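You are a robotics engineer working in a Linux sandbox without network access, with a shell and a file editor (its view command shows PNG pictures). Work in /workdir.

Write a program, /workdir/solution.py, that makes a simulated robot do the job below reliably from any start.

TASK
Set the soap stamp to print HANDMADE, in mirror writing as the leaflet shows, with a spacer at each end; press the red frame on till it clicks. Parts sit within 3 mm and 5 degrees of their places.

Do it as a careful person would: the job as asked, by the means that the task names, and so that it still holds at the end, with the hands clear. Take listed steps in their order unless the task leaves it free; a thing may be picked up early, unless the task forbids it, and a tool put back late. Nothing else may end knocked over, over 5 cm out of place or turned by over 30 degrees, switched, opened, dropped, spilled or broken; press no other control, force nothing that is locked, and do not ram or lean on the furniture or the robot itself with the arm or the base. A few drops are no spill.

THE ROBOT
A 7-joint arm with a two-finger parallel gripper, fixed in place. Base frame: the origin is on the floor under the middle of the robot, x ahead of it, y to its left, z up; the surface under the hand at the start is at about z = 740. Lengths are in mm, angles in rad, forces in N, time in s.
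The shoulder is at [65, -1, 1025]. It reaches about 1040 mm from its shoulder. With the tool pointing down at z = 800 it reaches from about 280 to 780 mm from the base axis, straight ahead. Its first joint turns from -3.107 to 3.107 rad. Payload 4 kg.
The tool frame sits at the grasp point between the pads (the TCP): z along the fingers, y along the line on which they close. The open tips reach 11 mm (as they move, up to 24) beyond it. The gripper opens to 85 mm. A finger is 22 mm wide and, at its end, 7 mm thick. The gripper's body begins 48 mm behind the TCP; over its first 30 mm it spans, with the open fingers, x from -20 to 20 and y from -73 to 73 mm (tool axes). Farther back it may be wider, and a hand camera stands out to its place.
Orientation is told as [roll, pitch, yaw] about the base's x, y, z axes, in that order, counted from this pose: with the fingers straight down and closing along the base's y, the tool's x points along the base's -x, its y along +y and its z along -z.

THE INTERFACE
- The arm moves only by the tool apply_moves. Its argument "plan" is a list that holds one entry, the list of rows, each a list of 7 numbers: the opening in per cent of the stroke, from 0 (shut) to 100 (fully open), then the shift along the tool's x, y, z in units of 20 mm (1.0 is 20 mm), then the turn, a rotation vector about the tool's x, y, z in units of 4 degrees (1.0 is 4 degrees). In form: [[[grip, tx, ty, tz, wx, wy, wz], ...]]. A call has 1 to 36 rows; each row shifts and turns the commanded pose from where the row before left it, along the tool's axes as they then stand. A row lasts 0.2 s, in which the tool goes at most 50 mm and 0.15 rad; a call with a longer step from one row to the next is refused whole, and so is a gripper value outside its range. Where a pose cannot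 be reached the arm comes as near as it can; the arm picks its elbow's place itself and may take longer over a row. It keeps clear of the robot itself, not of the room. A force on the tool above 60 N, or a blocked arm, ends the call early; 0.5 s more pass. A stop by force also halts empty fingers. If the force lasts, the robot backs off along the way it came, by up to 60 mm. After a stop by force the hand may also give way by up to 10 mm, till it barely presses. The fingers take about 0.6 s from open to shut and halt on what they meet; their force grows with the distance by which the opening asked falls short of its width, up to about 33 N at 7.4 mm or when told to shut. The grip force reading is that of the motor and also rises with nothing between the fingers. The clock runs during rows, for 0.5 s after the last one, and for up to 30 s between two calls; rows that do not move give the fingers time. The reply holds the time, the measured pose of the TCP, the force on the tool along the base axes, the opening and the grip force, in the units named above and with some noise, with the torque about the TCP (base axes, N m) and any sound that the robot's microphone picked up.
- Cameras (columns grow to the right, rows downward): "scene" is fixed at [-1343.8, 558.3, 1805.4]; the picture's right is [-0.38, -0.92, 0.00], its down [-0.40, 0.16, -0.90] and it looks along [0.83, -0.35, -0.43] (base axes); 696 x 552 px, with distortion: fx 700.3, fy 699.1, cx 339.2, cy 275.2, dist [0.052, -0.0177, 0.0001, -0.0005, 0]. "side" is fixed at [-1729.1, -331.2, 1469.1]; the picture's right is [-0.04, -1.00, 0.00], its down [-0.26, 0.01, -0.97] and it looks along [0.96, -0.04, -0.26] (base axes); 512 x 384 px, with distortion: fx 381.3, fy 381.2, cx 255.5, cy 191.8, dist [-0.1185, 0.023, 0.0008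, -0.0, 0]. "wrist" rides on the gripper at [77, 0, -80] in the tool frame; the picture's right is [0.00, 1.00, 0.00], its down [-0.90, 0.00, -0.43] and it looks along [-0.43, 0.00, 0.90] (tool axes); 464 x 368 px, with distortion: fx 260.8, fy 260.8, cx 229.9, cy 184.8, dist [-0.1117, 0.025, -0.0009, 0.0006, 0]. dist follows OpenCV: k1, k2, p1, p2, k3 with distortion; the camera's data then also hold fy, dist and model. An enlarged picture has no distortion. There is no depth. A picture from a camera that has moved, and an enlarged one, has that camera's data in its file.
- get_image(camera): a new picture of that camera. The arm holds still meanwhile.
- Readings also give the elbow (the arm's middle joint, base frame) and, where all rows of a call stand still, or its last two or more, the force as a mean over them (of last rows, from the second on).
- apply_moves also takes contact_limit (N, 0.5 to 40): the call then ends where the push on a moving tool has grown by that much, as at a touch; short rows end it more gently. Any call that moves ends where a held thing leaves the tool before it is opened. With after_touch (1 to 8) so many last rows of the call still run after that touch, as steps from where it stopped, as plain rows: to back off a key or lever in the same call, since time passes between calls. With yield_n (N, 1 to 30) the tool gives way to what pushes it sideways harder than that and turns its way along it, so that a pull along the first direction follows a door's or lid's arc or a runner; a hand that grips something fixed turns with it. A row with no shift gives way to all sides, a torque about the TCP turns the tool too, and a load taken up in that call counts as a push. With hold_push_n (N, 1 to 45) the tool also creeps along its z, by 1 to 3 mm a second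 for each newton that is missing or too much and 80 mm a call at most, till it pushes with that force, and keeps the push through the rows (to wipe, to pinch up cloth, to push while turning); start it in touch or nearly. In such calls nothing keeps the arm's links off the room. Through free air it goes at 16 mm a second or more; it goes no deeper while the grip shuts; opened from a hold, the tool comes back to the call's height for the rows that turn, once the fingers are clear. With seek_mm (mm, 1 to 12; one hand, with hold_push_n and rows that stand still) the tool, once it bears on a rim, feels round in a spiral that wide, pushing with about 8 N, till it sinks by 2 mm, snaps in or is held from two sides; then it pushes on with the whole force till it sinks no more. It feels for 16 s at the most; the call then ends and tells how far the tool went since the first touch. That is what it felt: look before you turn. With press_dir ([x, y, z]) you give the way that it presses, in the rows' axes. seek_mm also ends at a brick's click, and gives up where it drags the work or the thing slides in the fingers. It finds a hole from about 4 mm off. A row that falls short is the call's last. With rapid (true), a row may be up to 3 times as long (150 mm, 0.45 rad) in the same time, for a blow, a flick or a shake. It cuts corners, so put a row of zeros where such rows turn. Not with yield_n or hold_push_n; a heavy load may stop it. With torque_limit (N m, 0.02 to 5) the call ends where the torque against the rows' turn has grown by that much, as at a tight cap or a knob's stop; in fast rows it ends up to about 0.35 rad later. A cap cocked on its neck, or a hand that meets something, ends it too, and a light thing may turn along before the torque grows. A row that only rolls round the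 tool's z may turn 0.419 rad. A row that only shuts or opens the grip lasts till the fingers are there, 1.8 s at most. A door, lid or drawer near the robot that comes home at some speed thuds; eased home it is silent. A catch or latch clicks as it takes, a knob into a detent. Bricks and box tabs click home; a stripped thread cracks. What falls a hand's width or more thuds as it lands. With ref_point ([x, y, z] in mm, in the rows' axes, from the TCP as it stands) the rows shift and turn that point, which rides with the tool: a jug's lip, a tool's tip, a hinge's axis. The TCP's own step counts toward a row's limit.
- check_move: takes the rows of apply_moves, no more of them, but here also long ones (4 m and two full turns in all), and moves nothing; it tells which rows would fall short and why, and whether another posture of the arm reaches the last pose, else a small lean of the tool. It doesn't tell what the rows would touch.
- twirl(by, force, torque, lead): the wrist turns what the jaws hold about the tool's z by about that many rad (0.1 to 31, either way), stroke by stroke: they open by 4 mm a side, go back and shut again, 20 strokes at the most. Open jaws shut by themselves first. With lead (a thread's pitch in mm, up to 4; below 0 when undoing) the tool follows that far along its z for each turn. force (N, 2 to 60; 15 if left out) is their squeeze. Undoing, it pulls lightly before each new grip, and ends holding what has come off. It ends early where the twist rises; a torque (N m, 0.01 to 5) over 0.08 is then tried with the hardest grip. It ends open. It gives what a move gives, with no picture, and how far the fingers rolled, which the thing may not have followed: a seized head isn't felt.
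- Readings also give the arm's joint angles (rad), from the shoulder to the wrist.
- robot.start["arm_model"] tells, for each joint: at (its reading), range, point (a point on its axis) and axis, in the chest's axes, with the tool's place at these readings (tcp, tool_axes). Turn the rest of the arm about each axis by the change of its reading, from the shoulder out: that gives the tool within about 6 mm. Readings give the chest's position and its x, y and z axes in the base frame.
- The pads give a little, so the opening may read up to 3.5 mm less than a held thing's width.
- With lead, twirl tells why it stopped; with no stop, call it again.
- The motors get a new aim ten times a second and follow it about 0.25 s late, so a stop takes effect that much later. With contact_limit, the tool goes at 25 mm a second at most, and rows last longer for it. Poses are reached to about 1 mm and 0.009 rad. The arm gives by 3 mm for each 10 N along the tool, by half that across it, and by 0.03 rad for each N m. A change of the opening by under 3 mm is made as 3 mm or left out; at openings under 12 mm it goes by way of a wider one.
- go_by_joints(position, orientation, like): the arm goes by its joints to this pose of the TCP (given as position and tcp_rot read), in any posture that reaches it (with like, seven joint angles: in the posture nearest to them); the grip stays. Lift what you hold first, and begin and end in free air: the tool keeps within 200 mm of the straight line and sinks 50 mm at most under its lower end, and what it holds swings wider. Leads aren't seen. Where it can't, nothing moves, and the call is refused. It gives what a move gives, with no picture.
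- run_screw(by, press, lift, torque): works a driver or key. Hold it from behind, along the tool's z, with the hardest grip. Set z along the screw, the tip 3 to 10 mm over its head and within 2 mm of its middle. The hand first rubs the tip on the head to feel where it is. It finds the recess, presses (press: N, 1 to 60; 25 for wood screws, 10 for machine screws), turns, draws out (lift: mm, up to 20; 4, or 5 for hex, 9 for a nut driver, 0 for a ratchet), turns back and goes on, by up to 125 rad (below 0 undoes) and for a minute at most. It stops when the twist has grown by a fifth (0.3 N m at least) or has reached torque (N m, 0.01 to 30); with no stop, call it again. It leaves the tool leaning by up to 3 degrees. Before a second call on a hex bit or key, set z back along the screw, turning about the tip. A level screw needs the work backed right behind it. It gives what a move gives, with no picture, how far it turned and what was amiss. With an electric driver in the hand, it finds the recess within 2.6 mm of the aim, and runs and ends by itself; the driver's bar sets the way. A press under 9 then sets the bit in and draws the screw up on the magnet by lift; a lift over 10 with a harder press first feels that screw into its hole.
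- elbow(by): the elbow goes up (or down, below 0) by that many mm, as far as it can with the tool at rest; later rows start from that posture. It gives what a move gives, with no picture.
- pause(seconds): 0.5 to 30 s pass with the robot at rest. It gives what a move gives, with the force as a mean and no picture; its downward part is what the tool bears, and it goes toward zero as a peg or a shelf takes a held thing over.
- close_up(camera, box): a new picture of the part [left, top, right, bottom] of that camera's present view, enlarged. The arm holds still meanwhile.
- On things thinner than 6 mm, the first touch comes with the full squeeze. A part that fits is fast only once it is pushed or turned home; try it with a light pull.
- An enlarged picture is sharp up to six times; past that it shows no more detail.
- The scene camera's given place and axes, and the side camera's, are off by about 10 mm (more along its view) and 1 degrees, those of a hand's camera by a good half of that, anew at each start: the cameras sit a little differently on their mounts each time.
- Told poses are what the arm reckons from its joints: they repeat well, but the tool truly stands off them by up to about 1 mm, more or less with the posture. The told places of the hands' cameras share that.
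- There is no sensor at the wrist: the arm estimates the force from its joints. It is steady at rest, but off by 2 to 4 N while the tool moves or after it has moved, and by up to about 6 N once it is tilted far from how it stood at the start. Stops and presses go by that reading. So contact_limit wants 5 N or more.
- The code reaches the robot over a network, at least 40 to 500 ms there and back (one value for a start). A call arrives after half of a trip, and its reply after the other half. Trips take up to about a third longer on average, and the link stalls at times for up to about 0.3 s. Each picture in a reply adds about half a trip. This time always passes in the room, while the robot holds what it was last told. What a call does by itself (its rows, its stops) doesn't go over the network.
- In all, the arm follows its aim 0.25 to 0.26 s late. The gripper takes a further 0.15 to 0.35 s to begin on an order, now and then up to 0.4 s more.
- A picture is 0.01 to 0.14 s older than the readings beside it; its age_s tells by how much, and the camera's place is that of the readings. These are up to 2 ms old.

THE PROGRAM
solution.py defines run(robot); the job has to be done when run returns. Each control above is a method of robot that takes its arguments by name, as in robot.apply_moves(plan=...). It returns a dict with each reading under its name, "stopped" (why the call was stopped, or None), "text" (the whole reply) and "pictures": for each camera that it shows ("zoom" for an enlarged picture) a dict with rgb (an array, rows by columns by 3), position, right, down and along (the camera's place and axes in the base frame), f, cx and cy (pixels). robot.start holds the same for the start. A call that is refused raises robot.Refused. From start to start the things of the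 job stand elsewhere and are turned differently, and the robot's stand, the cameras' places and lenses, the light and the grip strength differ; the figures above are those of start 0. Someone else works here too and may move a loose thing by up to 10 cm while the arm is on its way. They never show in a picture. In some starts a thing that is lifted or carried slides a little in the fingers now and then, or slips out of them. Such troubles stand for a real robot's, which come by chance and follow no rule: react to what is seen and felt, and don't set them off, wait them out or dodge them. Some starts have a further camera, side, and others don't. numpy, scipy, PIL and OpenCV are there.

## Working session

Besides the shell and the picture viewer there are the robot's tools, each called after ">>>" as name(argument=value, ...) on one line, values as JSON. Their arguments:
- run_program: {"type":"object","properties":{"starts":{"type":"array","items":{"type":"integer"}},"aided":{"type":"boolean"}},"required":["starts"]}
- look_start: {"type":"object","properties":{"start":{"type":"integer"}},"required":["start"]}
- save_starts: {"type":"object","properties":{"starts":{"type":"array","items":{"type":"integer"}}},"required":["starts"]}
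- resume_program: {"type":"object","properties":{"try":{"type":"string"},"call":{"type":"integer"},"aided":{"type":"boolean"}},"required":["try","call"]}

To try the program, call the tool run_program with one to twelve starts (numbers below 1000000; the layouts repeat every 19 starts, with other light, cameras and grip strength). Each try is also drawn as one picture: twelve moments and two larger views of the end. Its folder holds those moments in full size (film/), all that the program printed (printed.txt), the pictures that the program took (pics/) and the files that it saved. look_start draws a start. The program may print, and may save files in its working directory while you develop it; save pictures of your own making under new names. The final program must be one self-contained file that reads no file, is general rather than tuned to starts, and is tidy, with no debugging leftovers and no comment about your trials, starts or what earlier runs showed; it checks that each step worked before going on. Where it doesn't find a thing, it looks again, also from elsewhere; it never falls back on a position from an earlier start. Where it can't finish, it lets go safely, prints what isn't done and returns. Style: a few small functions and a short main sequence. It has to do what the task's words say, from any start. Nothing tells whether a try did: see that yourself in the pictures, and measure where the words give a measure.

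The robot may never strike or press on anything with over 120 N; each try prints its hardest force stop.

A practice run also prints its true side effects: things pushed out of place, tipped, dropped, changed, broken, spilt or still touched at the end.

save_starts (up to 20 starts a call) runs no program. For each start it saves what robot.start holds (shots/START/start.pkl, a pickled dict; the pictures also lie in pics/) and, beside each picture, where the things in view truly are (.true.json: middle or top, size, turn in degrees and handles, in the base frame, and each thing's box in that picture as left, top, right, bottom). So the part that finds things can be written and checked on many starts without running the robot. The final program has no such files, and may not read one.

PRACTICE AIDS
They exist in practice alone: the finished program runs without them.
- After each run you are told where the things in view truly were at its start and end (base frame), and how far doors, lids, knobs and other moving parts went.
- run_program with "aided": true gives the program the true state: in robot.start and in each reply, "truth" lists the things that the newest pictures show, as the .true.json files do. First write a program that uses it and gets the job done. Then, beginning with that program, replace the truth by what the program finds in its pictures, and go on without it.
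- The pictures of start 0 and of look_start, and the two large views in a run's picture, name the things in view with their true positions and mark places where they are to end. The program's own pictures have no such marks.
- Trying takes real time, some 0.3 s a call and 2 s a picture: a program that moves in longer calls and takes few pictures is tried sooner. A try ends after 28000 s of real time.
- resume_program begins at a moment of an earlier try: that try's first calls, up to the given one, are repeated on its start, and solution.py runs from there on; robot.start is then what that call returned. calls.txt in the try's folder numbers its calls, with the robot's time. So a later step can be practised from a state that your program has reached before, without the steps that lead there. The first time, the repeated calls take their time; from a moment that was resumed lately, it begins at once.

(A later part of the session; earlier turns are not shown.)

```bash
cd /workdir && cat src/d_find.py src/e_hand.py src/f_job.py src/z_debug.py
```

```text
# ---------------------------------------------------------------- finding parts in a picture

MAT_TINT = np.array([-0.37, -0.14])  # log of red and of blue over green


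def grid(reach, step):
    return [(x, y, 0) for x in span(reach, step) for y in span(reach, step)]


def spots(view, level, size, gap, red=False):
    """Poses on this level where something of this size stands out from mat and trays, best first."""
    scale, reach = 0.5, 320
    ahead = (view.tool @ view.mount)[:3, 2]
    centre = view.eye + ahead * (level - view.eye[2]) / ahead[2]
    plan, valid = view.plan(centre, reach, scale)
    tint = plan[..., ::2] - plan[..., 1:2]
    mat = valid & (tint[..., 0] < -0.25) & (tint[..., 1] < tint[..., 0] + 0.35)
    warmth = tint[..., 0] + (MAT_TINT[0] - np.median(tint[mat, 0]) if mat.mean() > 0.03 else 0)
    thing = np.where(valid, np.clip((warmth + 0.2) / 0.14, 0, 1), 0.4)
    redness = np.clip((warmth - 0.25) / 0.2, 0, 1)
    wanted = np.where(valid, redness if red else thing - redness, 0.4)
    x, y = np.meshgrid(*[span(2 * round(max(size) / 4 + gap / 2 + 8), 1 / scale)] * 2)
    yaws, scores = np.arange(0, 180, 4 if size[0] != size[1] else 180), []
    for cos, sin in zip(np.cos(np.radians(yaws)), np.sin(np.radians(yaws))):
        beyond = np.maximum(abs(x * cos + y * sin) - size[0] / 2, abs(y * cos - x * sin) - size[1] / 2)
        inside, around = (beyond < 0) & (beyond > (-10 if red else -30)), (beyond > gap) & (beyond < gap + 8)
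        scores.append(cv2.filter2D(wanted, -1, inside / inside.sum()) - cv2.filter2D(thing, -1, around / around.sum()))
    best, found = np.max(scores, axis=0), []
    while best.max() > 0.4 and len(found) < 20:
        row, column = np.unravel_index(best.argmax(), best.shape)
        place = centre + (column / scale - reach, row / scale - reach, 0)
        found.append((shift(*place) @ turn(z=yaws[np.argmax([s[row, column] for s in scores])]), best.max()))
        cv2.circle(best, (int(column), int(row)), int((size[0] / 2 + 12) * scale), 0, -1)
    return found


def read_glyph(view, place, reach):
    """The letter that stands within reach of a place, its pose, and how well it matches."""
    scale, size, guesses = 4, 57, []
    plan, _ = view.plan(place[:3, 3] + (0, 0, GLYPH_TOP), reach + 7, scale)
    brightness = np.exp(plan[..., 0])
    for letter, yaw in itertools.product(GLYPH_STROKES, range(0, 360, 8)):
        glyph = cv2.GaussianBlur(np.float32(glyph_picture(letter, yaw, size, scale)), (0, 0), 1.2)
        _, likeness, _, (column, row) = cv2.minMaxLoc(cv2.matchTemplate(brightness, glyph, cv2.TM_CCOEFF_NORMED))
        spot = place[:3, 3] + (column / scale - reach, row / scale - reach, 0)
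        guesses.append((likeness, letter, shift(*spot) @ turn(z=yaw)))
    readings = []
    for likeness, letter, pose in sorted(guesses, key=lambda guess: -guess[0])[:25]:
        pose, score = search(view, SHAPES[letter], [pose @ turn(z=t) for t in (-3, 0, 3)], grid(0.3, 0.3))
        readings.append((letter, pose, (likeness + score) / 2))
    return max(readings, key=lambda reading: reading[2])


# ---------------------------------------------------------------- the hand

class Stuck(Exception):
    """A step that cannot be done."""


class Hand:
    """The arm with its gripper and camera."""

    REACH, WRIST = 722, 309.5  # shoulder to wrist at most, wrist to grasp point

    def __init__(self, robot):
        self.robot, self.reading = robot, robot.start
        joints = robot.start["arm_model"]["point"]
        self.shoulder = np.add(robot.start["chest position"], (*joints[0][:2], joints[1][2]))
        self.aim, self.opening, self.mount = self.pose, 85.0, NOMINAL_MOUNT
        self.snapped = False

    @property
    def pose(self):
        pose = shift(*self.reading["position"])
        pose[:3, :3] = Rotation.from_euler("xyz", self.reading["tcp_rot"]).as_matrix()
        return pose @ FLIP

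    def holds(self, width):
        return abs(self.reading["width"] - width) < 2.5

    def bearing(self, pose):
        x, y = pose[:2, 3] - self.shoulder[:2]
        return np.degrees(np.arctan2(y, x))

    def within_reach(self, goal):
        """The goal, leant about the fingertips as little as the arm's length demands."""
        sideways = abs(np.sin(np.radians(yaw_of(goal @ FLIP) - self.bearing(goal)))) > 0.5
        for angle in sorted(span(20, 0.5), key=abs):
            leant = goal @ shift(z=20) @ (turn(x=angle) if sideways else turn(y=angle)) @ shift(z=-20)
            if np.linalg.norm(carry(leant, (0, 0, -self.WRIST)) - self.shoulder) < self.REACH:
                return leant
        return goal

    def path_to(self, goal, step):
        """Poses along the straight line to goal, turning the way round that the last joint allows."""
        yaws = np.array([yaw_of(pose @ FLIP) for pose in (self.aim, goal)])
        bearings = np.array([self.bearing(pose) for pose in (self.aim, goal)])
        now = np.degrees(self.reading["joint angles"][-1]) - 180
        now += wrap(yaws[0] - bearings[0] - now)
        then = now + wrap(yaws[1] - bearings[1] - now)
        then += 360 if then < -368 else -360 if then > 8 else 0
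        a, b = (np.r_[pose[:3, 3], six_of(turn(z=-yaw) @ pose @ FLIP)[3:5], yaw]
                for pose, yaw in zip((self.aim, goal), bearings + (now, then)))
        count = int(np.ceil(max(np.linalg.norm(b[:3] - a[:3]) / step, abs(b - a)[3:].sum() / 8, 1)))
        return [shift(*p[:3]) @ turn(z=p[5]) @ turn(*p[3:5]) @ FLIP for p in np.linspace(a, b, count + 1)[1:]]

    def send(self, poses, **options):
        steps = [six_of(inv(a) @ b) / (20, 20, 20, 4, 4, 4) for a, b in zip([self.aim] + poses, poses)]
        rows = [[self.opening / 0.85, *map(float, step)] for step in steps]
        self.reading, self.aim = self.robot.apply_moves(plan=[rows], **options), poses[-1]
        heard = self.reading["text"].partition("heard:")[2]
        self.snapped |= "snap" in heard or "click" in heard

    def go(self, goal, step=40, touch=None):
        """Moves in a straight line, with touch only till it feels that force.  Tells whether it got there."""
        path = self.path_to(goal, step) + [goal]
        for first in range(0, len(path), 36):
            poses = [self.aim] + path[first:first + 36]
            self.send(poses[1:], **({"contact_limit": touch} if touch else {}))
            miss = six_of(inv(self.aim) @ self.pose)
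            if self.reading["stopped"] or (not touch and abs(miss).max() > 4):
                nearest = min(poses, key=lambda pose: np.linalg.norm(six_of(inv(pose) @ self.pose)))
                miss = six_of(inv(nearest) @ self.pose)
                self.aim = self.pose if abs(miss[3:]).max() > 1 else nearest @ shift(*miss[:3])
                return False
        if not touch:
            self.aim = self.aim @ nudge(miss * (0.3, 0.3, 0.3, 0.15, 0.15, 0.15))
        return True

    def rise(self, height, step=15):
        self.go(self.within_reach(shift(z=height) @ self.aim), step)

    def travel(self, goal):
        """Goes to a pose in free air."""
        return self.go(self.within_reach(goal), step=40 if self.opening else 25)

    def grip(self, opening):
        self.opening = opening
        self.send([self.aim] * 3)

    def look(self, point=None, size=None):
        """A view of everything, or one enlarged to show size mm around a point."""
        frame = self.robot.start["pictures"]["wrist"]
        whole = np.array(frame["rgb"].shape[1::-1])
        middle, half = whole / 2, whole / 2
        if point is not None:
            local = carry(inv(self.pose @ self.mount), point)
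            ray = local[:2] / max(local[2], 1)
            half = half * np.clip(size * frame["f"] / max(local[2], 1) / whole[1], 1 / 6, 1)
            middle = np.clip(ray * frame["f"] + (frame["cx"], frame["cy"]), half, whole - half)
        corners = [int(round(c)) for c in (*(middle - half), *(middle + half))]
        picture = self.robot.close_up(camera="wrist", box=corners)["pictures"]["zoom"]
        axes = np.transpose([picture["right"], picture["down"], picture["along"]])
        tool = self.pose
        tool[:3, :3] = Rotation.from_matrix(axes @ NOMINAL_MOUNT[:3, :3].T).as_matrix()
        return View(picture, tool, self.reading["width"], self.mount)


# ---------------------------------------------------------------- looking for the parts

STAMP_HEIGHT, SLOT_DEPTH, TRAY_FLOOR = 24, 10, 3.5
SYMMETRIC = ("H", "N", "spacer", "frame", "stamp")
LEVEL = (2, 2, 2, 0, 0, 3)  # slack for a part that stands flat


class Bench:
    """What is known of the things on the table."""

    def __init__(self):
        self.stamp = shift(400, 400, 740 + STAMP_HEIGHT)
        self.loose = []  # (name, pose) of the blocks seen outside the stamp

    @property
    def table(self):
        return self.stamp[2, 3] - STAMP_HEIGHT


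def facing(hand, name, pose):
    """A part that looks the same both ways round is taken as it reads from the robot's side."""
    if name in SYMMETRIC and abs(wrap(yaw_of(pose) - hand.bearing(pose) + 100)) > 90:
        return pose @ turn(z=180)
    return pose


def sweep(hand, bench, near):
    """Wide views of the table from one place after another, beginning near a pose."""
    rings = [(540, 260, range(0, 91, 15)), (440, 230, range(0, 106, 21)), (600, 290, range(8, 110, 17))]
    for radius, height, bearings in rings:
        for bearing in sorted(bearings, key=lambda b: abs(b - hand.bearing(near))):
            station = shift(*hand.shoulder[:2], bench.table + height) @ turn(z=bearing) @ shift(x=radius)
            hand.travel(station @ turn(z=-90) @ FLIP)
            yield hand.look()


def settle(views, name, pose, reach, swing, slack=LEVEL):
    """Fits a part that stands flat within reach (mm) and swing (degrees) of a pose.  Returns pose and score."""
    shape, large = SHAPES[name], name in ("stamp", "frame")
    step = 1.5 if large else 0.7
    for offsets, turns in ((grid(reach, step), span(swing, 1 if large else 4)), (grid(step, step / 3), span(1, 1))):
        pose, _ = search(views[-1], shape, [pose @ turn(z=t) for t in turns], offsets, blur=offsets[1][1] / 2 - offsets[0][1] / 2)
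    pose, _ = refine(views, shape, pose, slack, (1.5, 0.8) if large else (0.6, 0.3))
    return pose, search(views[-1], shape, [pose])[1]


def find_bar(hand, bench, name, near):
    """Searches the table for the stamp or the frame."""
    level, size, lift, least = ((bench.table + STAMP_HEIGHT, (160, 52), 0, 0.6) if name == "stamp" else
                                (bench.table + TRAY_FLOOR + 9, (156, 40), 9, 0.4))
    for view in sweep(hand, bench, near):
        for place, score in spots(view, level, size, 5, red=name == "frame")[:2]:
            if score > least and view.shows(carry(place, rectangle(*size, 0))).all():
                pose, score = settle([hand.look(place[:3, 3], 200)], name, place @ shift(z=-lift), 6, 4, (3, 3, 0, 0, 0, 3))
                if score > 0.5:
                    return facing(hand, name, pose)
    raise Stuck(f"the {name} was not found")


def identify(view, place, reach):
    """Name and pose of the block that stands within reach of a place, or None."""
    letter, pose, likeness = read_glyph(view, place, reach)
    if likeness > 0.7:
        pose, score = settle([view], letter, pose, 0.7, 4, (2, 2, 0, 0, 0, 3))
        return (letter, pose) if score > 0.6 else None
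    pose, score = settle([view], "spacer", place, reach, 90, (2, 2, 0, 0, 0, 3))
    top = sample(view.log, view.project(carry(pose, [np.add(grid(4, 1), (0, 0, 22))]))).mean((0, 1))
    return ("spacer", pose) if score > 0.45 and abs(top[0] - top[2]) < 0.3 else None


def find_block(hand, bench, name, near):
    """Where a loose block of this name was seen; searches the table if none is known."""
    views = sweep(hand, bench, near)
    while not any(known == name for known, _ in bench.loose):
        view = next(views, None)
        if view is None:
            raise Stuck(f"no loose {name} was found")
        for place, score in spots(view, bench.table + 22, (13, 13), 10):
            place[2, 3] = bench.table + TRAY_FLOOR
            in_stamp = (abs(carry(inv(bench.stamp), place[:3, 3])[:2]) < (82, 28)).all()
            steep = np.linalg.norm(view.eye[:2] - place[:2, 3]) < 0.65 * (view.eye[2] - bench.table)
            if score > 0.68 and steep and not in_stamp and all(apart(place, p) > 14 for _, p in bench.loose):
                found = identify(hand.look(place[:3, 3] + (0, 0, 20), 70), place, 9)
                bench.loose += [found] if found else []
    index = min((i for i, (known, _) in enumerate(bench.loose) if known == name),
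                key=lambda i: apart(bench.loose[i][1], near))
    return facing(hand, name, bench.loose.pop(index)[1])


def calibrate(hand, bench):
    """Finds the stamp, and from views of it all round, where the camera truly sits on the hand."""
    stations = [(-60, 190, -70, 0), (-60, 70, 0, 0), (-90, 130, 0, 20), (-90, 130, 0, -20), (-150, 70, 0, 0),
                (-240, 70, 0, 0), (-240, 190, -70, 0), (-270, 150, 70, 0), (-90, 150, 70, 0)]
    for _ in range(4):
        stamp, views = find_bar(hand, bench, "stamp", bench.stamp), []
        for yaw, height, aside, pitch in stations:
            above = shift(*stamp[:3, 3]) @ turn(z=hand.bearing(stamp) + yaw)
            hand.travel(above @ turn(y=pitch) @ shift(aside, 0, height) @ FLIP)
            views.append(hand.look(stamp[:3, 3], 200))
        stamp, _ = refine(views, SHAPES["stamp"], stamp, (20, 20, 2, 0, 0, 10), (14, 8, 4, 2, 1, 0.8), (8, 8, 8, 2, 2, 2))
        if min(search(view, SHAPES["stamp"], [stamp])[1] for view in views) > 0.5:
            hand.mount, bench.stamp = views[0].mount, stamp
            return
    raise Stuck("the stamp could not be measured")


# ---------------------------------------------------------------- handling

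BLOCK_GRIP = shift(6, 0, 36.5) @ FLIP  # the pads end at the face that goes against the row
FRAME_GRIP = shift(0, 0, 25.5) @ FLIP


def grip_for(name):
    """The tool's pose on a part, and the part's width between the pads."""
    return (FRAME_GRIP, 40) if name == "frame" else (BLOCK_GRIP, 15)


def pick(hand, bench, name, pose):
    """Takes a close look at a part and lifts it.  Tells whether the hand has it."""
    grip, width = grip_for(name)
    size, views = (190, []) if name == "frame" else (50, [])
    hand.opening = width + 11
    for offset in (shift(35, 0, 85), shift(0, 0, 38)):
        hand.travel(pose @ offset @ grip)
        views.append(hand.look(carry(pose, (0, 0, 12)), size))
        seen, score = settle(views, name, pose, 7, 8, LEVEL if len(views) > 1 else (2, 2, 0, 0, 0, 3))
        if score < 0.45 or (len(views) > 1 and apart(seen, pose) > 4):
            return False
        pose = seen
    if name in GLYPH_STROKES and read_glyph(views[0], pose, 2)[0] != name:
        return False
    if hand.go(hand.within_reach(pose @ grip), step=6, touch=10):
        hand.grip(0)
        if not hand.holds(width):
            hand.grip(width + 11)
    hand.rise(bench.stamp[2, 3] + 22 - pose[2, 3])
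    return hand.holds(width)


def in_hand(hand, name):
    """The pose of the held part in the tool's axes, or None if it is not there."""
    grip, width = grip_for(name)
    if not hand.holds(width):
        return None
    nominal = hand.pose @ inv(grip)
    view = hand.look(carry(nominal, (-35, 0, 5) if name == "frame" else (0, 0, 12)), 110 if name == "frame" else 40)
    pivot = view.tool @ inv(grip) @ shift(z=grip[2, 3] - 20)
    poses = [pivot @ turn(y=pitch) @ shift(z=20 - grip[2, 3]) for pitch in span(18, 2)]
    offsets = [pivot[:3, :3] @ (x, y, z) for x in span(5, 0.5) for y in span(0.6, 0.6) for z in span(5, 0.7) - 2]
    pose, _ = search(view, SHAPES[name], poses, offsets, blur=0.25)
    pose, _ = refine([view], SHAPES[name], pose, (2, 1, 2, 0.3, 3, 0.7))
    return inv(view.tool) @ pose if search(view, SHAPES[name], [pose])[1] > 0.35 else None


def check_stamp(hand, bench, name, lookouts):
    """Measures the stamp anew past the held part, and searches for it if it has been moved."""
    grip = grip_for(name)[0]
    screens = [np.sort(carry(inv(grip), limits + [[-2], [2]]), axis=0) for limits in SHAPES[name].boxes]
    for _ in range(5):
        before, views = bench.stamp, []
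        for lookout in lookouts:
            hand.travel(before @ lookout @ grip)
            views.append(hand.look(carry(before, (-35, 0, 0)), 130))
            views[-1].fingers += screens
        pose, score = settle(views, "stamp", before, 3, 2, (2, 2, 0, 0, 0, 1))
        if score < 0.65:
            hand.rise(80)
            pose = find_bar(hand, bench, "stamp", before)
        bench.stamp = pose @ turn(z=180 * (abs(wrap(yaw_of(pose) - yaw_of(before))) > 90))
        if score >= 0.65 and apart(pose, before) < 2:
            return
    raise Stuck("the stamp could not be measured")


def height_of(hand, bench, held):
    """How far the held part's underside is above the stamp's top."""
    return (inv(bench.stamp) @ hand.pose @ held)[2, 3]


def insert(hand, bench, name, along, lead):
    """Lowers the held block into the slot, clear of the row by lead, slides it home and lets go."""
    for aside in (0, 0, 0.4, -0.4, 0.8, -0.8, 1.2, -1.2):
        check_stamp(hand, bench, name, [shift(min(along, -5), 0, 22)])
        hand.travel(bench.stamp @ shift(along + lead, 0, 21) @ BLOCK_GRIP)
        held = in_hand(hand, name)
        if held is None:
            return False

        def tool_at(x, y, z):
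            return bench.stamp @ shift(x, y, z) @ inv(held)

        hand.go(tool_at(along + lead, aside, 17))
        if hand.go(tool_at(along + lead, aside, 3), step=4, touch=7):
            hand.go(tool_at(along + lead, aside, -SLOT_DEPTH), step=1.2, touch=7)
        if height_of(hand, bench, held) < 2.5 - SLOT_DEPTH:
            hand.go(tool_at(along, 0, -SLOT_DEPTH), step=1, touch=10)
            hand.grip(22)
            hand.rise(32, step=8)
            seated(hand, bench, name, along)
            return True
        hand.rise(22 - height_of(hand, bench, held))
    raise Stuck(f"the {name} does not go into the slot")


def seated(hand, bench, name, along):
    """Whether the block is seen standing at its place in the slot."""
    place = bench.stamp @ shift(along, 0, -SLOT_DEPTH)
    view = hand.look(carry(place, (0, 0, 22)), 45)
    pose, score = search(view, FACES[name], [place], grid(3, 0.3))
    pose, _ = refine([view], FACES[name], pose, (1, 1, 0, 0, 0, 2))
    note("SEAT", name, six_of(inv(place) @ pose), score); _REC.append(("fit", view.id, name, pose, score, view.mount))
    return score > 0.4


def set_block(hand, bench, name, along, lead):
    near = bench.stamp
    for _ in range(8):
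        near = find_block(hand, bench, name, near)
        if pick(hand, bench, name, near) and insert(hand, bench, name, along, lead):
            return
        hand.rise(60)
        hand.grip(85)
    raise Stuck(f"the {name} could not be set")


def press(hand):
    """Pushes straight down, harder by stages, till the frame snaps home.  Tells whether it did."""
    start, hand.snapped = hand.aim, False
    for _ in range(14):
        hand.send([shift(z=-depth) @ hand.aim for depth in (1.5, 3)])
        if hand.reading["stopped"]:
            hand.aim = hand.pose
        if hand.snapped or hand.reading["stopped"] or hand.reading["wrist_force"][2] > 42:
            break
    hand.go(start, step=4, touch=40)
    return hand.snapped


def fit_frame(hand, bench):
    near = bench.stamp @ shift(0, 0, 0)
    for _ in range(3):
        hand.opening = 85
        near = find_bar(hand, bench, "frame", near)
        if not pick(hand, bench, "frame", near):
            continue
        check_stamp(hand, bench, "frame", [shift(6, 16, 24), shift(6, -16, 24)])
        hand.travel(bench.stamp @ shift(z=24) @ FRAME_GRIP)
        held = in_hand(hand, "frame")
        if held is None:
            continue
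        hand.go(bench.stamp @ shift(z=20) @ inv(held))
        hand.go(bench.stamp @ shift(z=0) @ inv(held), step=1.5, touch=7)
        note("NOTE frame height", height_of(hand, bench, held))
        note("NOTE press", press(hand), height_of(hand, bench, held))
        hand.grip(51)
        hand.rise(60)
        return


# ---------------------------------------------------------------- the job

ROW = ["spacer", *reversed("HANDMADE"), "spacer"]
PLACES = [(-54.6 + 11.85 * k, 1.7) for k in range(9)] + [(53.4, 0)]  # along the slot, and the lead on the way down


def run(robot):
    hand, bench = Hand(robot), Bench()
    try:
        calibrate(hand, bench)
        for name, (along, lead) in zip(ROW, PLACES):
            set_block(hand, bench, name, along, lead)
        fit_frame(hand, bench)
    except Stuck as why:
        print("Not done:", why)
    hand.rise(60)


# ================= DEBUG =================
import pickle as _pk, time as _tm, traceback as _tb
np.set_printoptions(precision=2, suppress=True, linewidth=250)
_LOG = open("dbg.txt", "w"); _REC = []; _N = [0]; _H = []
def note(*a):
    print(f"[{_N[0]}]", *a, file=_LOG, flush=True)
def _s(x):
    if isinstance(x, np.ndarray) and x.shape == (4, 4): return str(six_of(x))
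    if isinstance(x, (tuple, list)) and len(x) < 5: return "(" + " ".join(_s(y) for y in x) + ")"
    if isinstance(x, (float, np.floating)): return "%.2f" % x
    if isinstance(x, View): return "v%d" % x.id
    if isinstance(x, (Hand, Bench)): return ""
    return str(x)
def _wrap(name):
    f = globals()[name]
    def g(*a, **k):
        if name in _ENTER: note(">", name, *map(_s, a))
        r = f(*a, **k)
        note("<", name, *map(_s, a[:3]), "=", _s(r))
        if name == "settle": _REC.append(("fit", a[0][-1].id, a[1], r[0], r[1], a[0][-1].mount))
        if name == "in_hand" and r is not None:
            v = _H[-1]; _REC.append(("fit", v.id, a[1], v.tool @ r, search(v, SHAPES[a[1]], [v.tool @ r])[1], v.mount))
            note("HELD", a[1], six_of(grip_for(a[1])[0] @ r), "%.2f" % _REC[-1][4])
        if name == "calibrate": note("MOUNT", six_of(inv(NOMINAL_MOUNT) @ a[0].mount), _s(a[1].stamp))
        return r
    globals()[name] = g
_ENTER = ("pick", "insert", "find_block", "find_bar")
for _n in "calibrate find_bar find_block identify read_glyph settle pick in_hand check_stamp insert height_of stand_up put_down press_frame seated".split():
    if _n in globals(): _wrap(_n)
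_send, _vinit = Hand.send, View.__init__
def _send2(self, poses, **o):
    before = self.aim
    _send(self, poses, **o); _N[0] += 1; r = self.reading
    extra = [l for l in r["text"].split("\n") if l.split(":")[0] not in ("time", "position", "tcp_rot", "wrist_force", "wrist_torque", "width", "gripper_force", "joint angles", "elbow", "chest position", "chest axes", "joints allow a turn about the tool's z of")]
    note("  move", len(poses), o.get("contact_limit", ""), np.array(r["position"]), "miss", six_of(inv(self.aim) @ self.pose), "F", r["wrist_force"], "w", r["width"], "t", r["time"], "q3,7", r["joint angles"][2], r["joint angles"][6], *(["EXTRA", r["stopped"], extra] if [e for e in extra if "mean force" not in e] or r["stopped"] else []))
    _REC.append(("move", _N[0], before, poses, o, self.pose, {k: v for k, v in r.items() if k not in ("pictures",)}))
def _vinit2(self, picture, tool, width, mount):
    _vinit(self, picture, tool, width, mount); _N[0] += 1; self.id = _N[0]; _H[:] = [self]
    _REC.append(("view", self.id, picture, tool, width, mount))
Hand.send, View.__init__ = _send2, _vinit2
_run = run
def run(robot):
    try:
        _run(robot)
    except Exception:
        note(_tb.format_exc()); print(_tb.format_exc()[-600:])
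    finally:
        _pk.dump(_REC, open("rec.pkl", "wb"))
```

```bash
cd /workdir && cat sm.sh ov.py res.py off.py build.sh; W=200 ./sm.sh 009_start5 009_start9 009_start10 009_start11
```

```text
#!/bin/sh
# short summary of a run folder
for d in "$@"; do echo "== $d"; grep -a "MOUNT\|HELD\|SEAT\|EXTRA\|pick.*False\|insert.*False\|frame height\|Traceback\|Error\|NOTE" runs/$d/dbg.txt | sed "s/miss \[[^]]*\]//; s/ q3,7.*EXTRA/ EXTRA/; s/  */ /g" | cut -c1-${W:-200}; done
from off import *
def rec(d):
    R=pickle.load(open(f'/workdir/runs/{d}/rec.pkl','rb')); V={}
    for r in R:
        if r[0]=='view': V[r[1]]=r
    return R,V
def getview(V,i,mount=None):
    _,_,p,tool,w,m=V[i]; v=View(p,tool,w,m if mount is None else mount); v.id=i; return v
if __name__=='__main__':
    R,V=rec(sys.argv[1]); ids=[int(x) for x in sys.argv[2].split(',')]; ims=[]
    for i in ids:
        F=[r for r in R if r[0]=='fit' and r[1]==i]; v=getview(V,i)
        im=draw(v,None,None,1)
        if F: im=draw(v,SHAPES[F[-1][2]],F[-1][3],1,im)
        ims.append(lab(im,f'{i}'+(f' {F[-1][2]} {F[-1][4]:.2f}' if F else '')))
    montage(ims,min(4,len(ims)),'v/a.png')
"""res.py RUN CALL body.py : builds solution.py that goes on from that call with the state restored"""
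from ov import *
import subprocess,re
d,n,body=sys.argv[1],int(sys.argv[2]),open(sys.argv[3]).read()
R,V=rec(d); s=int(d.split('start')[1])
S=pickle.load(open(f'shots/{s%19}/start.pkl','rb'))
nxt=[r for r in R if r[0]=='move' and r[1]>n]; last=[r for r in R if r[0]=='move' and r[1]<=n][-1]
aim=nxt[0][2] if nxt else last[3][-1]
fits=[r for r in R if r[0]=='fit' and r[2]=='stamp' and r[1]<=n and r[4]>.6]
mount=[r for r in R if r[0]=='view' and r[1]<=n][-1][5]
stamp=fits[-1][3]
if len(sys.argv)>4: opening=float(sys.argv[4])
else: opening=0
subprocess.run('./build.sh')
open('solution.py','a').write(f'''

def _restore(robot):
    st=robot.start
    st.setdefault("arm_model",{S['arm_model']!r}); st["chest position"]=[0,0,1025.]
    st["pictures"]={{"wrist":dict(rgb=np.zeros((368,464,3)),f=260.8,cx=229.9,cy=184.8)}}
    hand,bench=Hand(robot),Bench()
    hand.aim=np.array({aim.tolist()}); hand.mount=np.array({mount.tolist()}); hand.opening={opening}
    bench.stamp=np.array({stamp.tolist()}); _N[0]={n}
    return hand,bench
def _run(robot):
    hand,bench=_restore(robot)
'''+''.join('    '+l+'\n' for l in body.split('\n')))
import sys,pickle,time,numpy as np,cv2
from mont import *
np.set_printoptions(precision=2,suppress=True,linewidth=200)
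import glob
for f in sorted(glob.glob('/workdir/src/[a-d]_*.py')): exec(open(f).read())
def mkview(r,l,mount=None):
    p=dict(pic(r))
    if 'dist' in p:
        K=np.array([[p['f'],0,p['cx']-.5],[0,p['f'],p['cy']-.5],[0,0,1]]); p['rgb']=cv2.undistort(p['rgb'],K,np.array(p['dist']))
    A=np.array([p['right'],p['down'],p['along']]).T; u,_,v=np.linalg.svd(A); T=np.eye(4); T[:3,:3]=u@v@NOMINAL_MOUNT[:3,:3].T; T[:3,3]=l['position']
    V=View(p,T,l['width'],NOMINAL_MOUNT if mount is None else mount); V.rgb=p['rgb']; return V
def draw(v,shape,pose,z=2,im=None):
    if im is None:
        im=cv2.resize(np.uint8(np.clip(255*((np.exp(v.log)-8).clip(0)/255)**.8,0,255)),None,fx=z,fy=z,interpolation=cv2.INTER_CUBIC)
    if shape is not None:
        for q in v.outline(shape,pose)[1]: cv2.circle(im,tuple(np.int32(((q+.5)*z-.5)*16)),14,(255,0,255),-1,cv2.LINE_AA,4)
    return im
STARTS=(0,2,3,4,5,6,7,8,9,10,11,12)
def load(s): return pickle.load(open(f'/workdir/runs/005_start{s}/log.pkl','rb')),pickle.load(open(f'/workdir/runs/005_start{s}/truth.pkl','rb'))
#!/bin/sh
cd /workdir
if [ "$1" = final ]; then cat src/[a-y]_*.py > solution.py; else cat src/[a-z]_*.py > solution.py; fi
python3 -m py_compile solution.py && wc -l solution.py
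== 009_start5
[21] MOUNT [-4.13 1.69 -3.91 -0.03 0.36 0.84] [541.59 347.6 763.78 0. 0. -34.45]
[32] < pick spacer = False
[49] HELD spacer [ 0.21 0.16 -0.45 -0.04 -0.93 -0.37] 0.79
[56] SEAT spacer [-0.12 -0.24 0. 0. 0. -0.18] 0.7669841071496396
[79] HELD E [ 0.1 0.1 0.86 -0.13 -0.1 -0.06] 0.87
[86] SEAT E [-0.02 0.29 0. 0. 0. -0.41] 0.9355643180750033
[97] HELD D [-0.01 0.08 -0.25 -0.19 0. -0.02] 0.76
[104] SEAT D [ 0.17 0.04 0. 0. 0. -0.34] 0.913620985717228
[115] HELD A [ 1.32 0.14 -1.33 0.21 -0.02 0.13] 0.83
[122] SEAT A [ 0.06 0.24 0. 0. 0. -0.77] 0.8859556177839012
[129] move 4 [649.5 199.3 821.7] F [-0.1, 1.2, -0.6] w 0.0 t 185.8 EXTRA stopped in row 4: the held thing left the tool; the commanded pose is now the measured one ['stopped in row 4: the held thing l
[129] < pick M = False
[145] HELD M [ 0.47 0.09 -2.38 -0.27 -1.38 -0.16] 0.80
[152] SEAT M [-0.22 0.27 0. 0. 0. -0.09] 0.9086116722685285
[175] HELD D [ 0.96 0.1 -2.86 -0.09 -0.21 0.08] 0.86
[182] SEAT D [-0.04 0.19 0. 0. 0. -0.34] 0.9038419147550256
[193] HELD N [-0.38 0.1 0.99 -0.19 -0.08 0.13] 0.80
[200] SEAT N [-0.57 -0.13 0. 0. 0. -0.11] 0.9008978206360306
[211] HELD A [-0.16 0.11 -0.15 0.07 -0.08 0.22] 0.83
[218] SEAT A [-0.49 0.08 0. 0. 0. 0.02] 0.8844984964373579
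[229] HELD H [ 0.06 0.1 -1.14 -0.06 -0.03 0.07] 0.77
[236] SEAT H [-0.22 -0.42 0. 0. 0. -0.08] 0.9042136629761094
[247] HELD spacer [-0.57 0.06 -0.07 -0.04 -2.08 0.22] 0.74
[254] SEAT spacer [-2.17 0.1 0. 0. 0. -0.07] 0.7372834955641573
[276] HELD frame [ 0.11 -0.4 -0.29 -6.03 0.47 -0.08] 0.91
[278] move 15 7 [540.5 346. 793.2] F [-1.7, 1.1, -0.2] w 40.1 t 411.1 EXTRA stopped in row 15: the force on the tool changed by as much as was asked; the commanded pose now lies on the row's line, as 
[278] NOTE frame height 3.710628056183424
[290] NOTE press False 2.6185316653168513
== 009_start9
[21] MOUNT [ -5.06 -0.83 -12.27 -0.13 -0.07 0.42] [ 454.8 363.84 764.21 -0. -0. -103.28]
[44] HELD spacer [ 2.38 -0.32 -3.41 -0.86 1.97 0.07] 0.78
[51] SEAT spacer [1.57 1.17 0. 0. 0. 0.7 ] 0.4085027441835524
[77] HELD E [-0.17 -0.41 0.25 -0.06 -0.15 -0.44] 0.85
[80] move 12 7 [463.8 397.6 801.2] F [-1.7, 1.8, 0.5] w 14.8 t 111.5 EXTRA stopped in row 6: the force on the tool changed by as much as was asked; the commanded pose now lies on the row's line, as fa
[85] HELD E [-0.18 -0.41 0.29 -0.06 -0.19 -0.36] 0.84
[88] move 12 7 [463.2 398. 801.3] F [-0.5, -0.3, 1.1] w 14.8 t 120.4 EXTRA stopped in row 6: the force on the tool changed by as much as was asked; the commanded pose now lies on the row's line, as fa
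[93] HELD E [-0.17 -0.4 0.24 -0.06 -0.12 -0.22] 0.84
[96] move 12 7 [463.8 398.4 801.2] F [-0.1, -1.0, 0.6] w 14.8 t 129.5 EXTRA stopped in row 7: the force on the tool changed by as much as was asked; the commanded pose now lies on the row's line, as f
[101] HELD E [-0.11 -0.42 0.11 -0.09 -0.07 -0.17] 0.83
[104] move 12 7 [462.3 398.4 801.3] F [-1.2, 1.5, -0.1] w 14.8 t 138.6 EXTRA stopped in row 7: the force on the tool changed by as much as was asked; the commanded pose now lies on the row's line, as 
[109] HELD E [-0.19 -0.41 0.25 -0.08 -0.12 -0.13] 0.83
[112] move 12 7 [464.4 397.8 801.1] F [-1.7, -0.1, 0.2] w 14.8 t 147.8 EXTRA stopped in row 7: the force on the tool changed by as much as was asked; the commanded pose now lies on the row's line, as 
[117] HELD E [-0.14 -0.42 0.19 -0.11 -0.15 -0.14] 0.84
[120] move 12 7 [462.5 398.4 801.3] F [-1.2, -1.4, -0.5] w 14.8 t 156.8 EXTRA stopped in row 6: the force on the tool changed by as much as was asked; the commanded pose now lies on the row's line, as
[125] HELD E [-0.1 -0.42 0.1 -0.08 -0.09 -0.04] 0.83
[128] move 12 7 [464.5 398. 801.4] F [-0.7, -1.4, 1.3] w 14.8 t 166.1 EXTRA stopped in row 8: the force on the tool changed by as much as was asked; the commanded pose now lies on the row's line, as f
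[133] HELD E [-0.12 -0.41 0.14 -0.08 -0.12 -0.02] 0.83
[136] move 12 7 [462.1 398.3 801.3] F [-1.3, -0.5, -0.2] w 14.8 t 175.1 EXTRA stopped in row 7: the force on the tool changed by as much as was asked; the commanded pose now lies on the row's line, as
== 009_start10
== 009_start11
[21] MOUNT [ 6.18 -0.41 3.73 -0.61 -0.08 0.15] [530.95 425.61 763.67 0. 0. -34.64]
[46] HELD spacer [-0.87 0.33 1.47 0.01 0.33 -0. ] 0.73
[53] SEAT spacer [ 0.19 -0.41 0. 0. 0. 0.46] 0.7788233077078877
[64] HELD E [-0.03 0.33 0.75 0.12 -0.38 -0.18] 0.81
[71] SEAT E [ 0.02 0.44 0. 0. 0. -0.66] 0.9434049476323507
[78] move 4 [665.6 237.7 821.9] F [-1.2, 1.3, -0.5] w 0.0 t 109.7 EXTRA stopped in row 4: the held thing left the tool; the commanded pose is now the measured one ['stopped in row 4: the held thing le
[78] < pick D = False
[98] HELD D [-0.03 0.32 0.09 0.02 -0.27 -0.12] 0.78
[105] SEAT D [-0.56 -0.04 0. 0. 0. -0.46] 0.9009040623201896
[113] move 13 [521.3 433.3 822. ] F [-0.7, 0.6, -0.2] w 0.0 t 162.7 EXTRA stopped in row 13: the held thing left the tool; the commanded pose is now the measured one ['stopped in row 13: the held thin
[115] < insert A = False
[128] HELD A [-0.29 0.56 0.51 0.74 0.55 0.27] 0.78
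[130] move 5 7 [521.3 432.8 818.5] F [-2.0, 1.6, 1.4] w 14.7 t 187.1 EXTRA stopped in row 3: the force on the tool changed by as much as was asked; the commanded pose now lies on the row's line, as fa
[135] HELD A [-0.09 0.53 0.49 0.65 0.1 0.18] 0.79
[137] move 5 7 [521.6 432.6 816.3] F [-1.6, 0.7, 1.1] w 14.7 t 193.6 EXTRA stopped in row 3: the force on the tool changed by as much as was asked; the commanded pose now lies on the row's line, as fa
[142] HELD A [ 0.08 0.43 0.26 0.43 0.11 -0.03] 0.81
[144] move 5 7 [522.4 433.1 813.3] F [-1.3, 2.4, 0.8] w 14.7 t 200.3 EXTRA stopped in row 4: the force on the tool changed by as much as was asked; the commanded pose now lies on the row's line, as fa
[149] HELD A [ 0.2 0.38 0.15 0.34 0.03 -0.27] 0.80
[151] move 5 7 [522.1 431.7 810.6] F [-0.6, 1.5, 2.1] w 14.7 t 206.9 EXTRA stopped in row 4: the force on the tool changed by as much as was asked; the commanded pose now lies on the row's line, as fa
[156] HELD A [ 0.23 0.39 0.16 0.43 -0.03 -0.19] 0.81
[158] move 5 7 [522.6 434.4 811.4] F [-1.3, 0.3, 1.2] w 14.7 t 213.7 EXTRA stopped in row 5: the force on the tool changed by as much as was asked; the commanded pose now lies on the row's line, as fa
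[163] HELD A [ 0.27 0.38 0.15 0.35 -0.12 -0.12] 0.83
[165] move 5 7 [521.6 432.9 811. ] F [-1.5, 0.2, 2.1] w 14.7 t 220.5 EXTRA stopped in row 5: the force on the tool changed by as much as was asked; the commanded pose now lies on the row's line, as fa
[170] HELD A [ 0.29 0.38 0.1 0.28 -0.07 -0.02] 0.82
[172] move 5 7 [522.3 434.5 811.2] F [-0.9, 0.9, 2.3] w 14.7 t 227.3 EXTRA stopped in row 5: the force on the tool changed by as much as was asked; the commanded pose now lies on the row's line, as fa
[177] HELD A [ 0.45 0.32 -0.16 0.18 0.03 -0.05] 0.84
[179] move 5 7 [521.4 431.5 810.8] F [-1.1, 0.7, 2.1] w 14.7 t 234.2 EXTRA stopped in row 5: the force on the tool changed by as much as was asked; the commanded pose now lies on the row's line, as fa
```

```bash
cd /workdir && sed -n '/^\[3[0-9]\]/,/^\[52\]/p' runs/009_start9/dbg.txt | cut -c1-230; echo; tail -22 runs/009_start5/dbg.txt | cut -c1-230; echo; cut -c1-200 runs/009_start10/dbg.txt | grep -v move | head -30; ls runs/009_start9 runs/009_start9/film
```

```text
[30]   move 8  [ 329.5  467.3 1000. ] miss [ 0.27 -0.33  0.21 -0.11  0.   -0.15] F [-1.8, 1.8, -3.7] w 85.2 t 41.4 q3,7 -0.702 1.274
[32] < read_glyph v32 [275.08 519.59 743.71   0.     0.     0.  ] 9 = (M [278.53 524.79 743.71   0.     0.   149.  ] 0.49)
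[32] < settle (v32) spacer [275.08 519.59 743.71   0.     0.     0.  ] = ([277.69 522.99 743.71   0.     0.   -32.8 ] 0.80)
[32] < identify v32 [275.08 519.59 743.71   0.     0.     0.  ] 9 = (spacer [277.69 522.99 743.71   0.     0.   -32.8 ])
[33] < read_glyph v33 [325.08 487.59 743.71   0.     0.     0.  ] 9 = (M [328.53 492.04 743.71   0.     0.   -37.  ] 0.42)
[33] < settle (v33) spacer [325.08 487.59 743.71   0.     0.     0.  ] = ([327.93 490.79 743.71   0.     0.   -32.67] 0.72)
[33] < identify v33 [325.08 487.59 743.71   0.     0.     0.  ] 9 = (spacer [327.93 490.79 743.71   0.     0.   -32.67])
[33] < find_block   spacer = [327.93 490.79 743.71   0.     0.   -32.67]
[33] > pick   spacer [327.93 490.79 743.71   0.     0.   -32.67]
[34]   move 5  [362.6 468.5 865.5] miss [-0.21 -0.04 -0.29  0.06  0.17  0.1 ] F [0.0, 1.4, -2.7] w 26.5 t 46.6 q3,7 -0.625 1.218
[35] < settle (v35) spacer [327.93 490.79 743.71   0.     0.   -32.67] = ([328.54 489.86 743.71   0.     0.   -32.82] 0.74)
[36]   move 3  [333.8 486.  818.6] miss [-0.51 -0.39 -0.39  0.06  0.11 -0.05] F [-2.1, 2.8, -0.9] w 26.5 t 48.3 q3,7 -0.59 1.131
[37] < settle (v35 v37) spacer [328.54 489.86 743.71   0.     0.   -32.82] = ([328.67 489.81 742.94   0.     0.   -32.95] 0.84)
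[38]   move 8 10 [333.4 486.3 779.3] miss [ 0.12 -0.37  0.14  0.    0.11 -0.23] F [-0.6, 0.7, -0.7] w 26.5 t 51.1 q3,7 -0.562 1.108
[39]   move 3  [333.5 486.4 779.6] miss [ 0.09 -0.24 -0.16  0.    0.11 -0.18] F [-0.6, 0.6, -0.3] w 14.8 t 52.9 q3,7 -0.562 1.108
[40]   move 4  [333.4 486.4 822.8] miss [ 0.17 -0.29 -0.09  0.    0.17 -0.18] F [-3.6, 0.2, -1.4] w 14.8 t 54.4 q3,7 -0.592 1.134
[40] < pick   spacer = True
[40] > insert   spacer -54.60 1.70
[41]   move 10  [466.2 411.  822.5] miss [-0.08  0.26  0.21 -0.11 -0.11  0.02] F [-0.2, -0.9, -0.9] w 14.8 t 57.1 q3,7 -0.297 0.363
[42] < settle (v42) stamp [ 454.8   363.84  764.21   -0.     -0.   -103.28] = ([ 454.95  364.23  764.21   -0.     -0.   -103.13] 0.92)
[42] < check_stamp   spacer = None
[43]   move 2  [465.8 410.1 821.4] miss [ 0.23  0.15  0.31  0.   -0.11  0.06] F [-0.5, 0.2, -1.8] w 14.8 t 58.5 q3,7 -0.297 0.365
[44] < in_hand  spacer = [   3.62   -0.32   39.91   -0.1  -178.02   -1.33]
[44] HELD spacer [ 2.38 -0.32 -3.41 -0.86  1.97  0.07] 0.78
[45]   move 2  [465.8 413.6 820.9] miss [-0.1  -0.37  0.31  0.06 -0.21  0.09] F [-1.4, 0.7, -0.7] w 14.8 t 60.1 q3,7 -0.278 0.344
[46]   move 5 7 [466.  413.1 807.1] miss [-0.55 -0.06  0.13  0.06 -0.21  0.09] F [-0.1, 0.4, -0.3] w 14.8 t 61.8 q3,7 -0.274 0.34
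[47]   move 12 7 [466.3 412.4 794.1] miss [-1.16  0.39  0.16 -0.05 -0.32  0.09] F [-0.7, -1.9, -0.1] w 14.8 t 64.8 q3,7 -0.269 0.335
[47] < height_of   [   3.62   -0.32   39.91   -0.1  -178.02   -1.33] = -10.13
[48]   move 3 10 [466.4 412.5 794. ] miss [-2.74  0.47  0.32  0.06 -0.55  0.09] F [-1.6, -3.2, 0.9] w 14.8 t 66.1 q3,7 -0.269 0.335
[49]   move 3  [466.3 412.5 794. ] miss [-2.76  0.37  0.32  0.06 -0.61  0.09] F [0.0, 0.5, -0.1] w 22.0 t 68.2 q3,7 -0.269 0.335
[50]   move 5  [466.1 414.8 825.8] miss [-0.56 -0.35  0.43  0.06 -0.04  0.09] F [-2.3, -1.3, -2.6] w 22.0 t 69.9 q3,7 -0.279 0.346
[51] SEAT spacer [1.57 1.17 0.   0.   0.   0.7 ] 0.4085027441835524
[51] < seated   spacer = True
[51] < insert   spacer = True
[51] > find_block   E [ 454.95  364.23  764.21   -0.     -0.   -103.13]
[52]   move 9  [ 441.9  380.4 1000.3] miss [-0.99 -0.76 -0.09 -0.29  0.   -0.02] F [-1.6, 1.5, 0.0] w 22.0 t 72.7 q3,7 -0.602 1.319

[276] HELD frame [ 0.11 -0.4  -0.29 -6.03  0.47 -0.08] 0.91
[277]   move 2  [540.2 345.9 809.4] miss [ 0.14 -0.09  0.06  0.25 -0.1   0.01] F [-0.6, 1.7, -0.8] w 40.1 t 407.4 q3,7 -0.97 1.307
[278]   move 15 7 [540.5 346.  793.2] miss [-0.09  0.56 -3.7   0.65 -0.21 -0.06] F [-1.7, 1.1, -0.2] w 40.1 t 411.1 q3,7 -0.974 1.292 EXTRA stopped in row 15: the force on the tool changed by as much as was asked; the commanded po
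[278] < height_of   [  -0.11   -0.4    25.79    0.13 -179.28   -9.45] = 3.71
[278] NOTE frame height 3.710628056183424
[279]   move 2  [541.  346.3 793.1] miss [-0.27  0.83 -2.83  0.93 -0.2  -0.06] F [-2.0, 1.3, 4.9] w 40.1 t 412.2 q3,7 -0.972 1.295
[280]   move 2  [540.7 346.  790.6] miss [-0.19  0.47 -3.37  1.04 -0.31 -0.12] F [-1.9, 0.0, 7.2] w 40.1 t 413.3 q3,7 -0.969 1.292
[281]   move 2  [540.7 345.8 790. ] miss [-0.33  0.56 -5.77  1.04  0.09 -0.09] F [-2.2, -0.9, 9.2] w 40.1 t 414.4 q3,7 -0.97 1.299
[282]   move 2  [540.7 345.9 789.5] miss [-0.29  0.9  -8.25  1.04  0.03 -0.09] F [-3.2, -1.7, 13.2] w 40.1 t 415.5 q3,7 -0.969 1.299
[283]   move 2  [540.9 346.1 788.9] miss [ -0.36   1.43 -10.61   1.1    0.03  -0.09] F [-4.4, -2.5, 17.8] w 40.1 t 416.6 q3,7 -0.967 1.299
[284]   move 2  [540.9 346.1 788.8] miss [ -0.39   1.73 -13.49   1.04   0.03  -0.09] F [-4.6, -2.4, 21.9] w 40.1 t 417.9 q3,7 -0.967 1.297
[285]   move 2  [540.9 346.2 788.8] miss [ -0.36   2.13 -16.46   1.15  -0.08  -0.1 ] F [-5.6, -3.6, 26.6] w 40.1 t 419.0 q3,7 -0.965 1.299
[286]   move 2  [541.  346.2 788.7] miss [ -0.46   2.49 -19.34   1.21  -0.08  -0.1 ] F [-6.0, -4.7, 31.1] w 40.1 t 420.0 q3,7 -0.965 1.299
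[287]   move 2  [541.  346.3 788.6] miss [ -0.43   2.88 -22.22   1.33  -0.08  -0.1 ] F [-6.8, -5.3, 34.3] w 40.1 t 421.1 q3,7 -0.963 1.3
[288]   move 2  [541.  346.4 788.5] miss [ -0.4    3.26 -25.09   1.44  -0.08  -0.1 ] F [-7.7, -6.3, 38.8] w 40.1 t 422.2 q3,7 -0.963 1.302
[289]   move 2  [541.1 346.5 788.4] miss [ -0.45   3.71 -27.96   1.5   -0.07  -0.22] F [-8.4, -7.3, 43.5] w 40.1 t 423.3 q3,7 -0.962 1.306
[290]   move 10 40 [540.5 345.4 792.1] miss [-0.33 -0.61  1.04  0.41 -0.14 -0.11] F [-1.7, 1.8, -1.1] w 40.1 t 426.0 q3,7 -0.963 1.295
[290] < height_of   [  -0.11   -0.4    25.79    0.13 -179.28   -9.45] = 2.62
[290] NOTE press False 2.6185316653168513
[291]   move 3  [540.5 345.4 792.2] miss [-0.33 -0.6   0.95  0.41 -0.25 -0.12] F [-1.6, 1.6, -0.7] w 50.7 t 427.6 q3,7 -0.962 1.295
[292]   move 5  [540.2 346.  853. ] miss [ 0.25 -0.19  0.18  0.41 -0.25 -0.12] F [-0.1, 1.3, -1.8] w 50.7 t 429.3 q3,7 -1.026 1.337
[293]   move 5  [540.2 346.9 912.6] miss [ 0.69  0.56  0.6   0.35 -0.22 -0.1 ] F [-0.4, 0.8, -1.2] w 50.7 t 431.0 q3,7 -1.059 1.393

[0] > find_bar   stamp [400. 400. 764.   0.   0.   0.]
[3] < settle (v3) stamp [437.79 408.49 764.     0.     0.    56.  ] = ([438.02 410.78 764.     0.     0.    57.27] 0.59)
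[3] < find_bar   stamp = [ 438.02  410.78  764.     -0.     -0.   -122.73]
[21] > find_bar   stamp [400. 400. 764.   0.   0.   0.]
[24] < settle (v24) stamp [438.21 410.05 764.     0.     0.    56.  ] = ([437.78 410.95 764.     0.     0.    57.26] 0.56)
[24] < find_bar   stamp = [ 437.78  410.95  764.     -0.     -0.   -122.74]
[42] > find_bar   stamp [400. 400. 764.   0.   0.   0.]
[45] < settle (v45) stamp [437.35 409.03 764.     0.     0.    56.  ] = ([437.74 410.82 764.     0.     0.    57.28] 0.57)
[45] < find_bar   stamp = [ 437.74  410.82  764.     -0.     -0.   -122.72]
[63] > find_bar   stamp [400. 400. 764.   0.   0.   0.]
[66] < settle (v66) stamp [436.87 409.21 764.     0.     0.    56.  ] = ([437.61 410.75 764.     0.     0.    57.27] 0.57)
[66] < find_bar   stamp = [ 437.61  410.75  764.     -0.     -0.   -122.73]
runs/009_start9:
calls.txt
dbg.txt
film
film.png
pics
printed.txt
rec.pkl
solution.py

runs/009_start9/film:
00_0s.png
01_13s.png
02_35s.png
03_47s.png
04_65s.png
05_75s.png
06_93s.png
07_105s.png
08_126s.png
09_141s.png
10_167s.png
11_178s.png
```

```bash
cd /workdir && python3 ov.py 009_start9 40,42,44,51,77,85,93,101; cp v/a.png v/b.png; cat mont.py
```

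```text
import pickle,cv2,numpy as np,sys
def montage(ims,cols,out,scale=1.0):
    H=max(i.shape[0] for i in ims);W=max(i.shape[1] for i in ims)
    rows=-(-len(ims)//cols); M=np.zeros((rows*H,cols*W,3),np.uint8)
    for k,i in enumerate(ims):
        if i.ndim==2: i=np.dstack([i]*3)
        M[k//cols*H:k//cols*H+i.shape[0],k%cols*W:k%cols*W+i.shape[1]]=i
    if scale!=1: M=cv2.resize(M,None,fx=scale,fy=scale,interpolation=cv2.INTER_CUBIC if scale>1 else cv2.INTER_AREA)
    cv2.imwrite(out,M[:,:,::-1])
def pic(r): return list(r['pictures'].values())[0]
def lab(i,t):
    i=i.copy(); cv2.putText(i,str(t),(3,16),0,.55,(255,255,0),2); return i
if __name__=='__main__':
    L=pickle.load(open(sys.argv[1],'rb')); names=sys.argv[2].split(',')
    montage([lab(pic(r)['rgb'],k) for k,(n,r,_) in enumerate(L) if n in names],int(sys.argv[3]),sys.argv[4],float(sys.argv[5]) if len(sys.argv)>5 else 1)Traceback (most recent call last):
  File "/workdir/ov.py", line 12, in <module>
    F=[r for r in R if r[0]=='fit' and r[1]==i]; v=getview(V,i)
                                                   ~~~~~~~^^^^^
  File "/workdir/ov.py", line 8, in getview
    _,_,p,tool,w,m=V[i]; v=View(p,tool,w,m if mount is None else mount); v.id=i; return v
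                   ~^^^
KeyError: 40
```

```bash
cd /workdir && python3 ov.py 009_start9 37,42,44,51,53,77,85,93; cp v/a.png v/b.png;  python3 ov.py 009_start5 270,272,274,276 2>&1 | tail -1; grep -a "settle\|in_hand" runs/009_start5/dbg.txt | tail -8 | cut -c1-220
```

```text
KeyError: 270
[240] < settle (v238 v240) spacer [308.84 465.4  743.28   0.     0.   -24.07] = ([308.99 465.44 742.68   0.     0.   -24.16] 0.88)
[245] < settle (v245) stamp [541.67 347.56 763.78   0.     0.   -34.51] = ([542.04 347.47 763.78   0.     0.   -34.46] 0.89)
[247] < in_hand  spacer = [  6.57   0.06  36.57   0.34 177.92   0.06]
[263] < settle (v263) frame [358.75 503.78 743.28   0.     0.   156.  ] = ([358.91 503.19 743.28   0.     0.   155.79] 0.94)
[265] < settle (v265) frame [358.91 503.19 743.28   0.     0.   -24.21] = ([359.03 503.18 743.28   0.     0.   -24.05] 0.97)
[267] < settle (v265 v267) frame [359.03 503.18 743.28   0.     0.   -24.05] = ([358.91 503.25 743.19   0.     0.   -24.04] 0.94)
[274] < settle (v272 v274) stamp [542.04 347.47 763.78   0.     0.   -34.46] = ([541.94 347.62 763.78   0.     0.   -34.52] 0.89)
[276] < in_hand  frame = [  -0.11   -0.4    25.79    0.13 -179.28   -9.45]
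```

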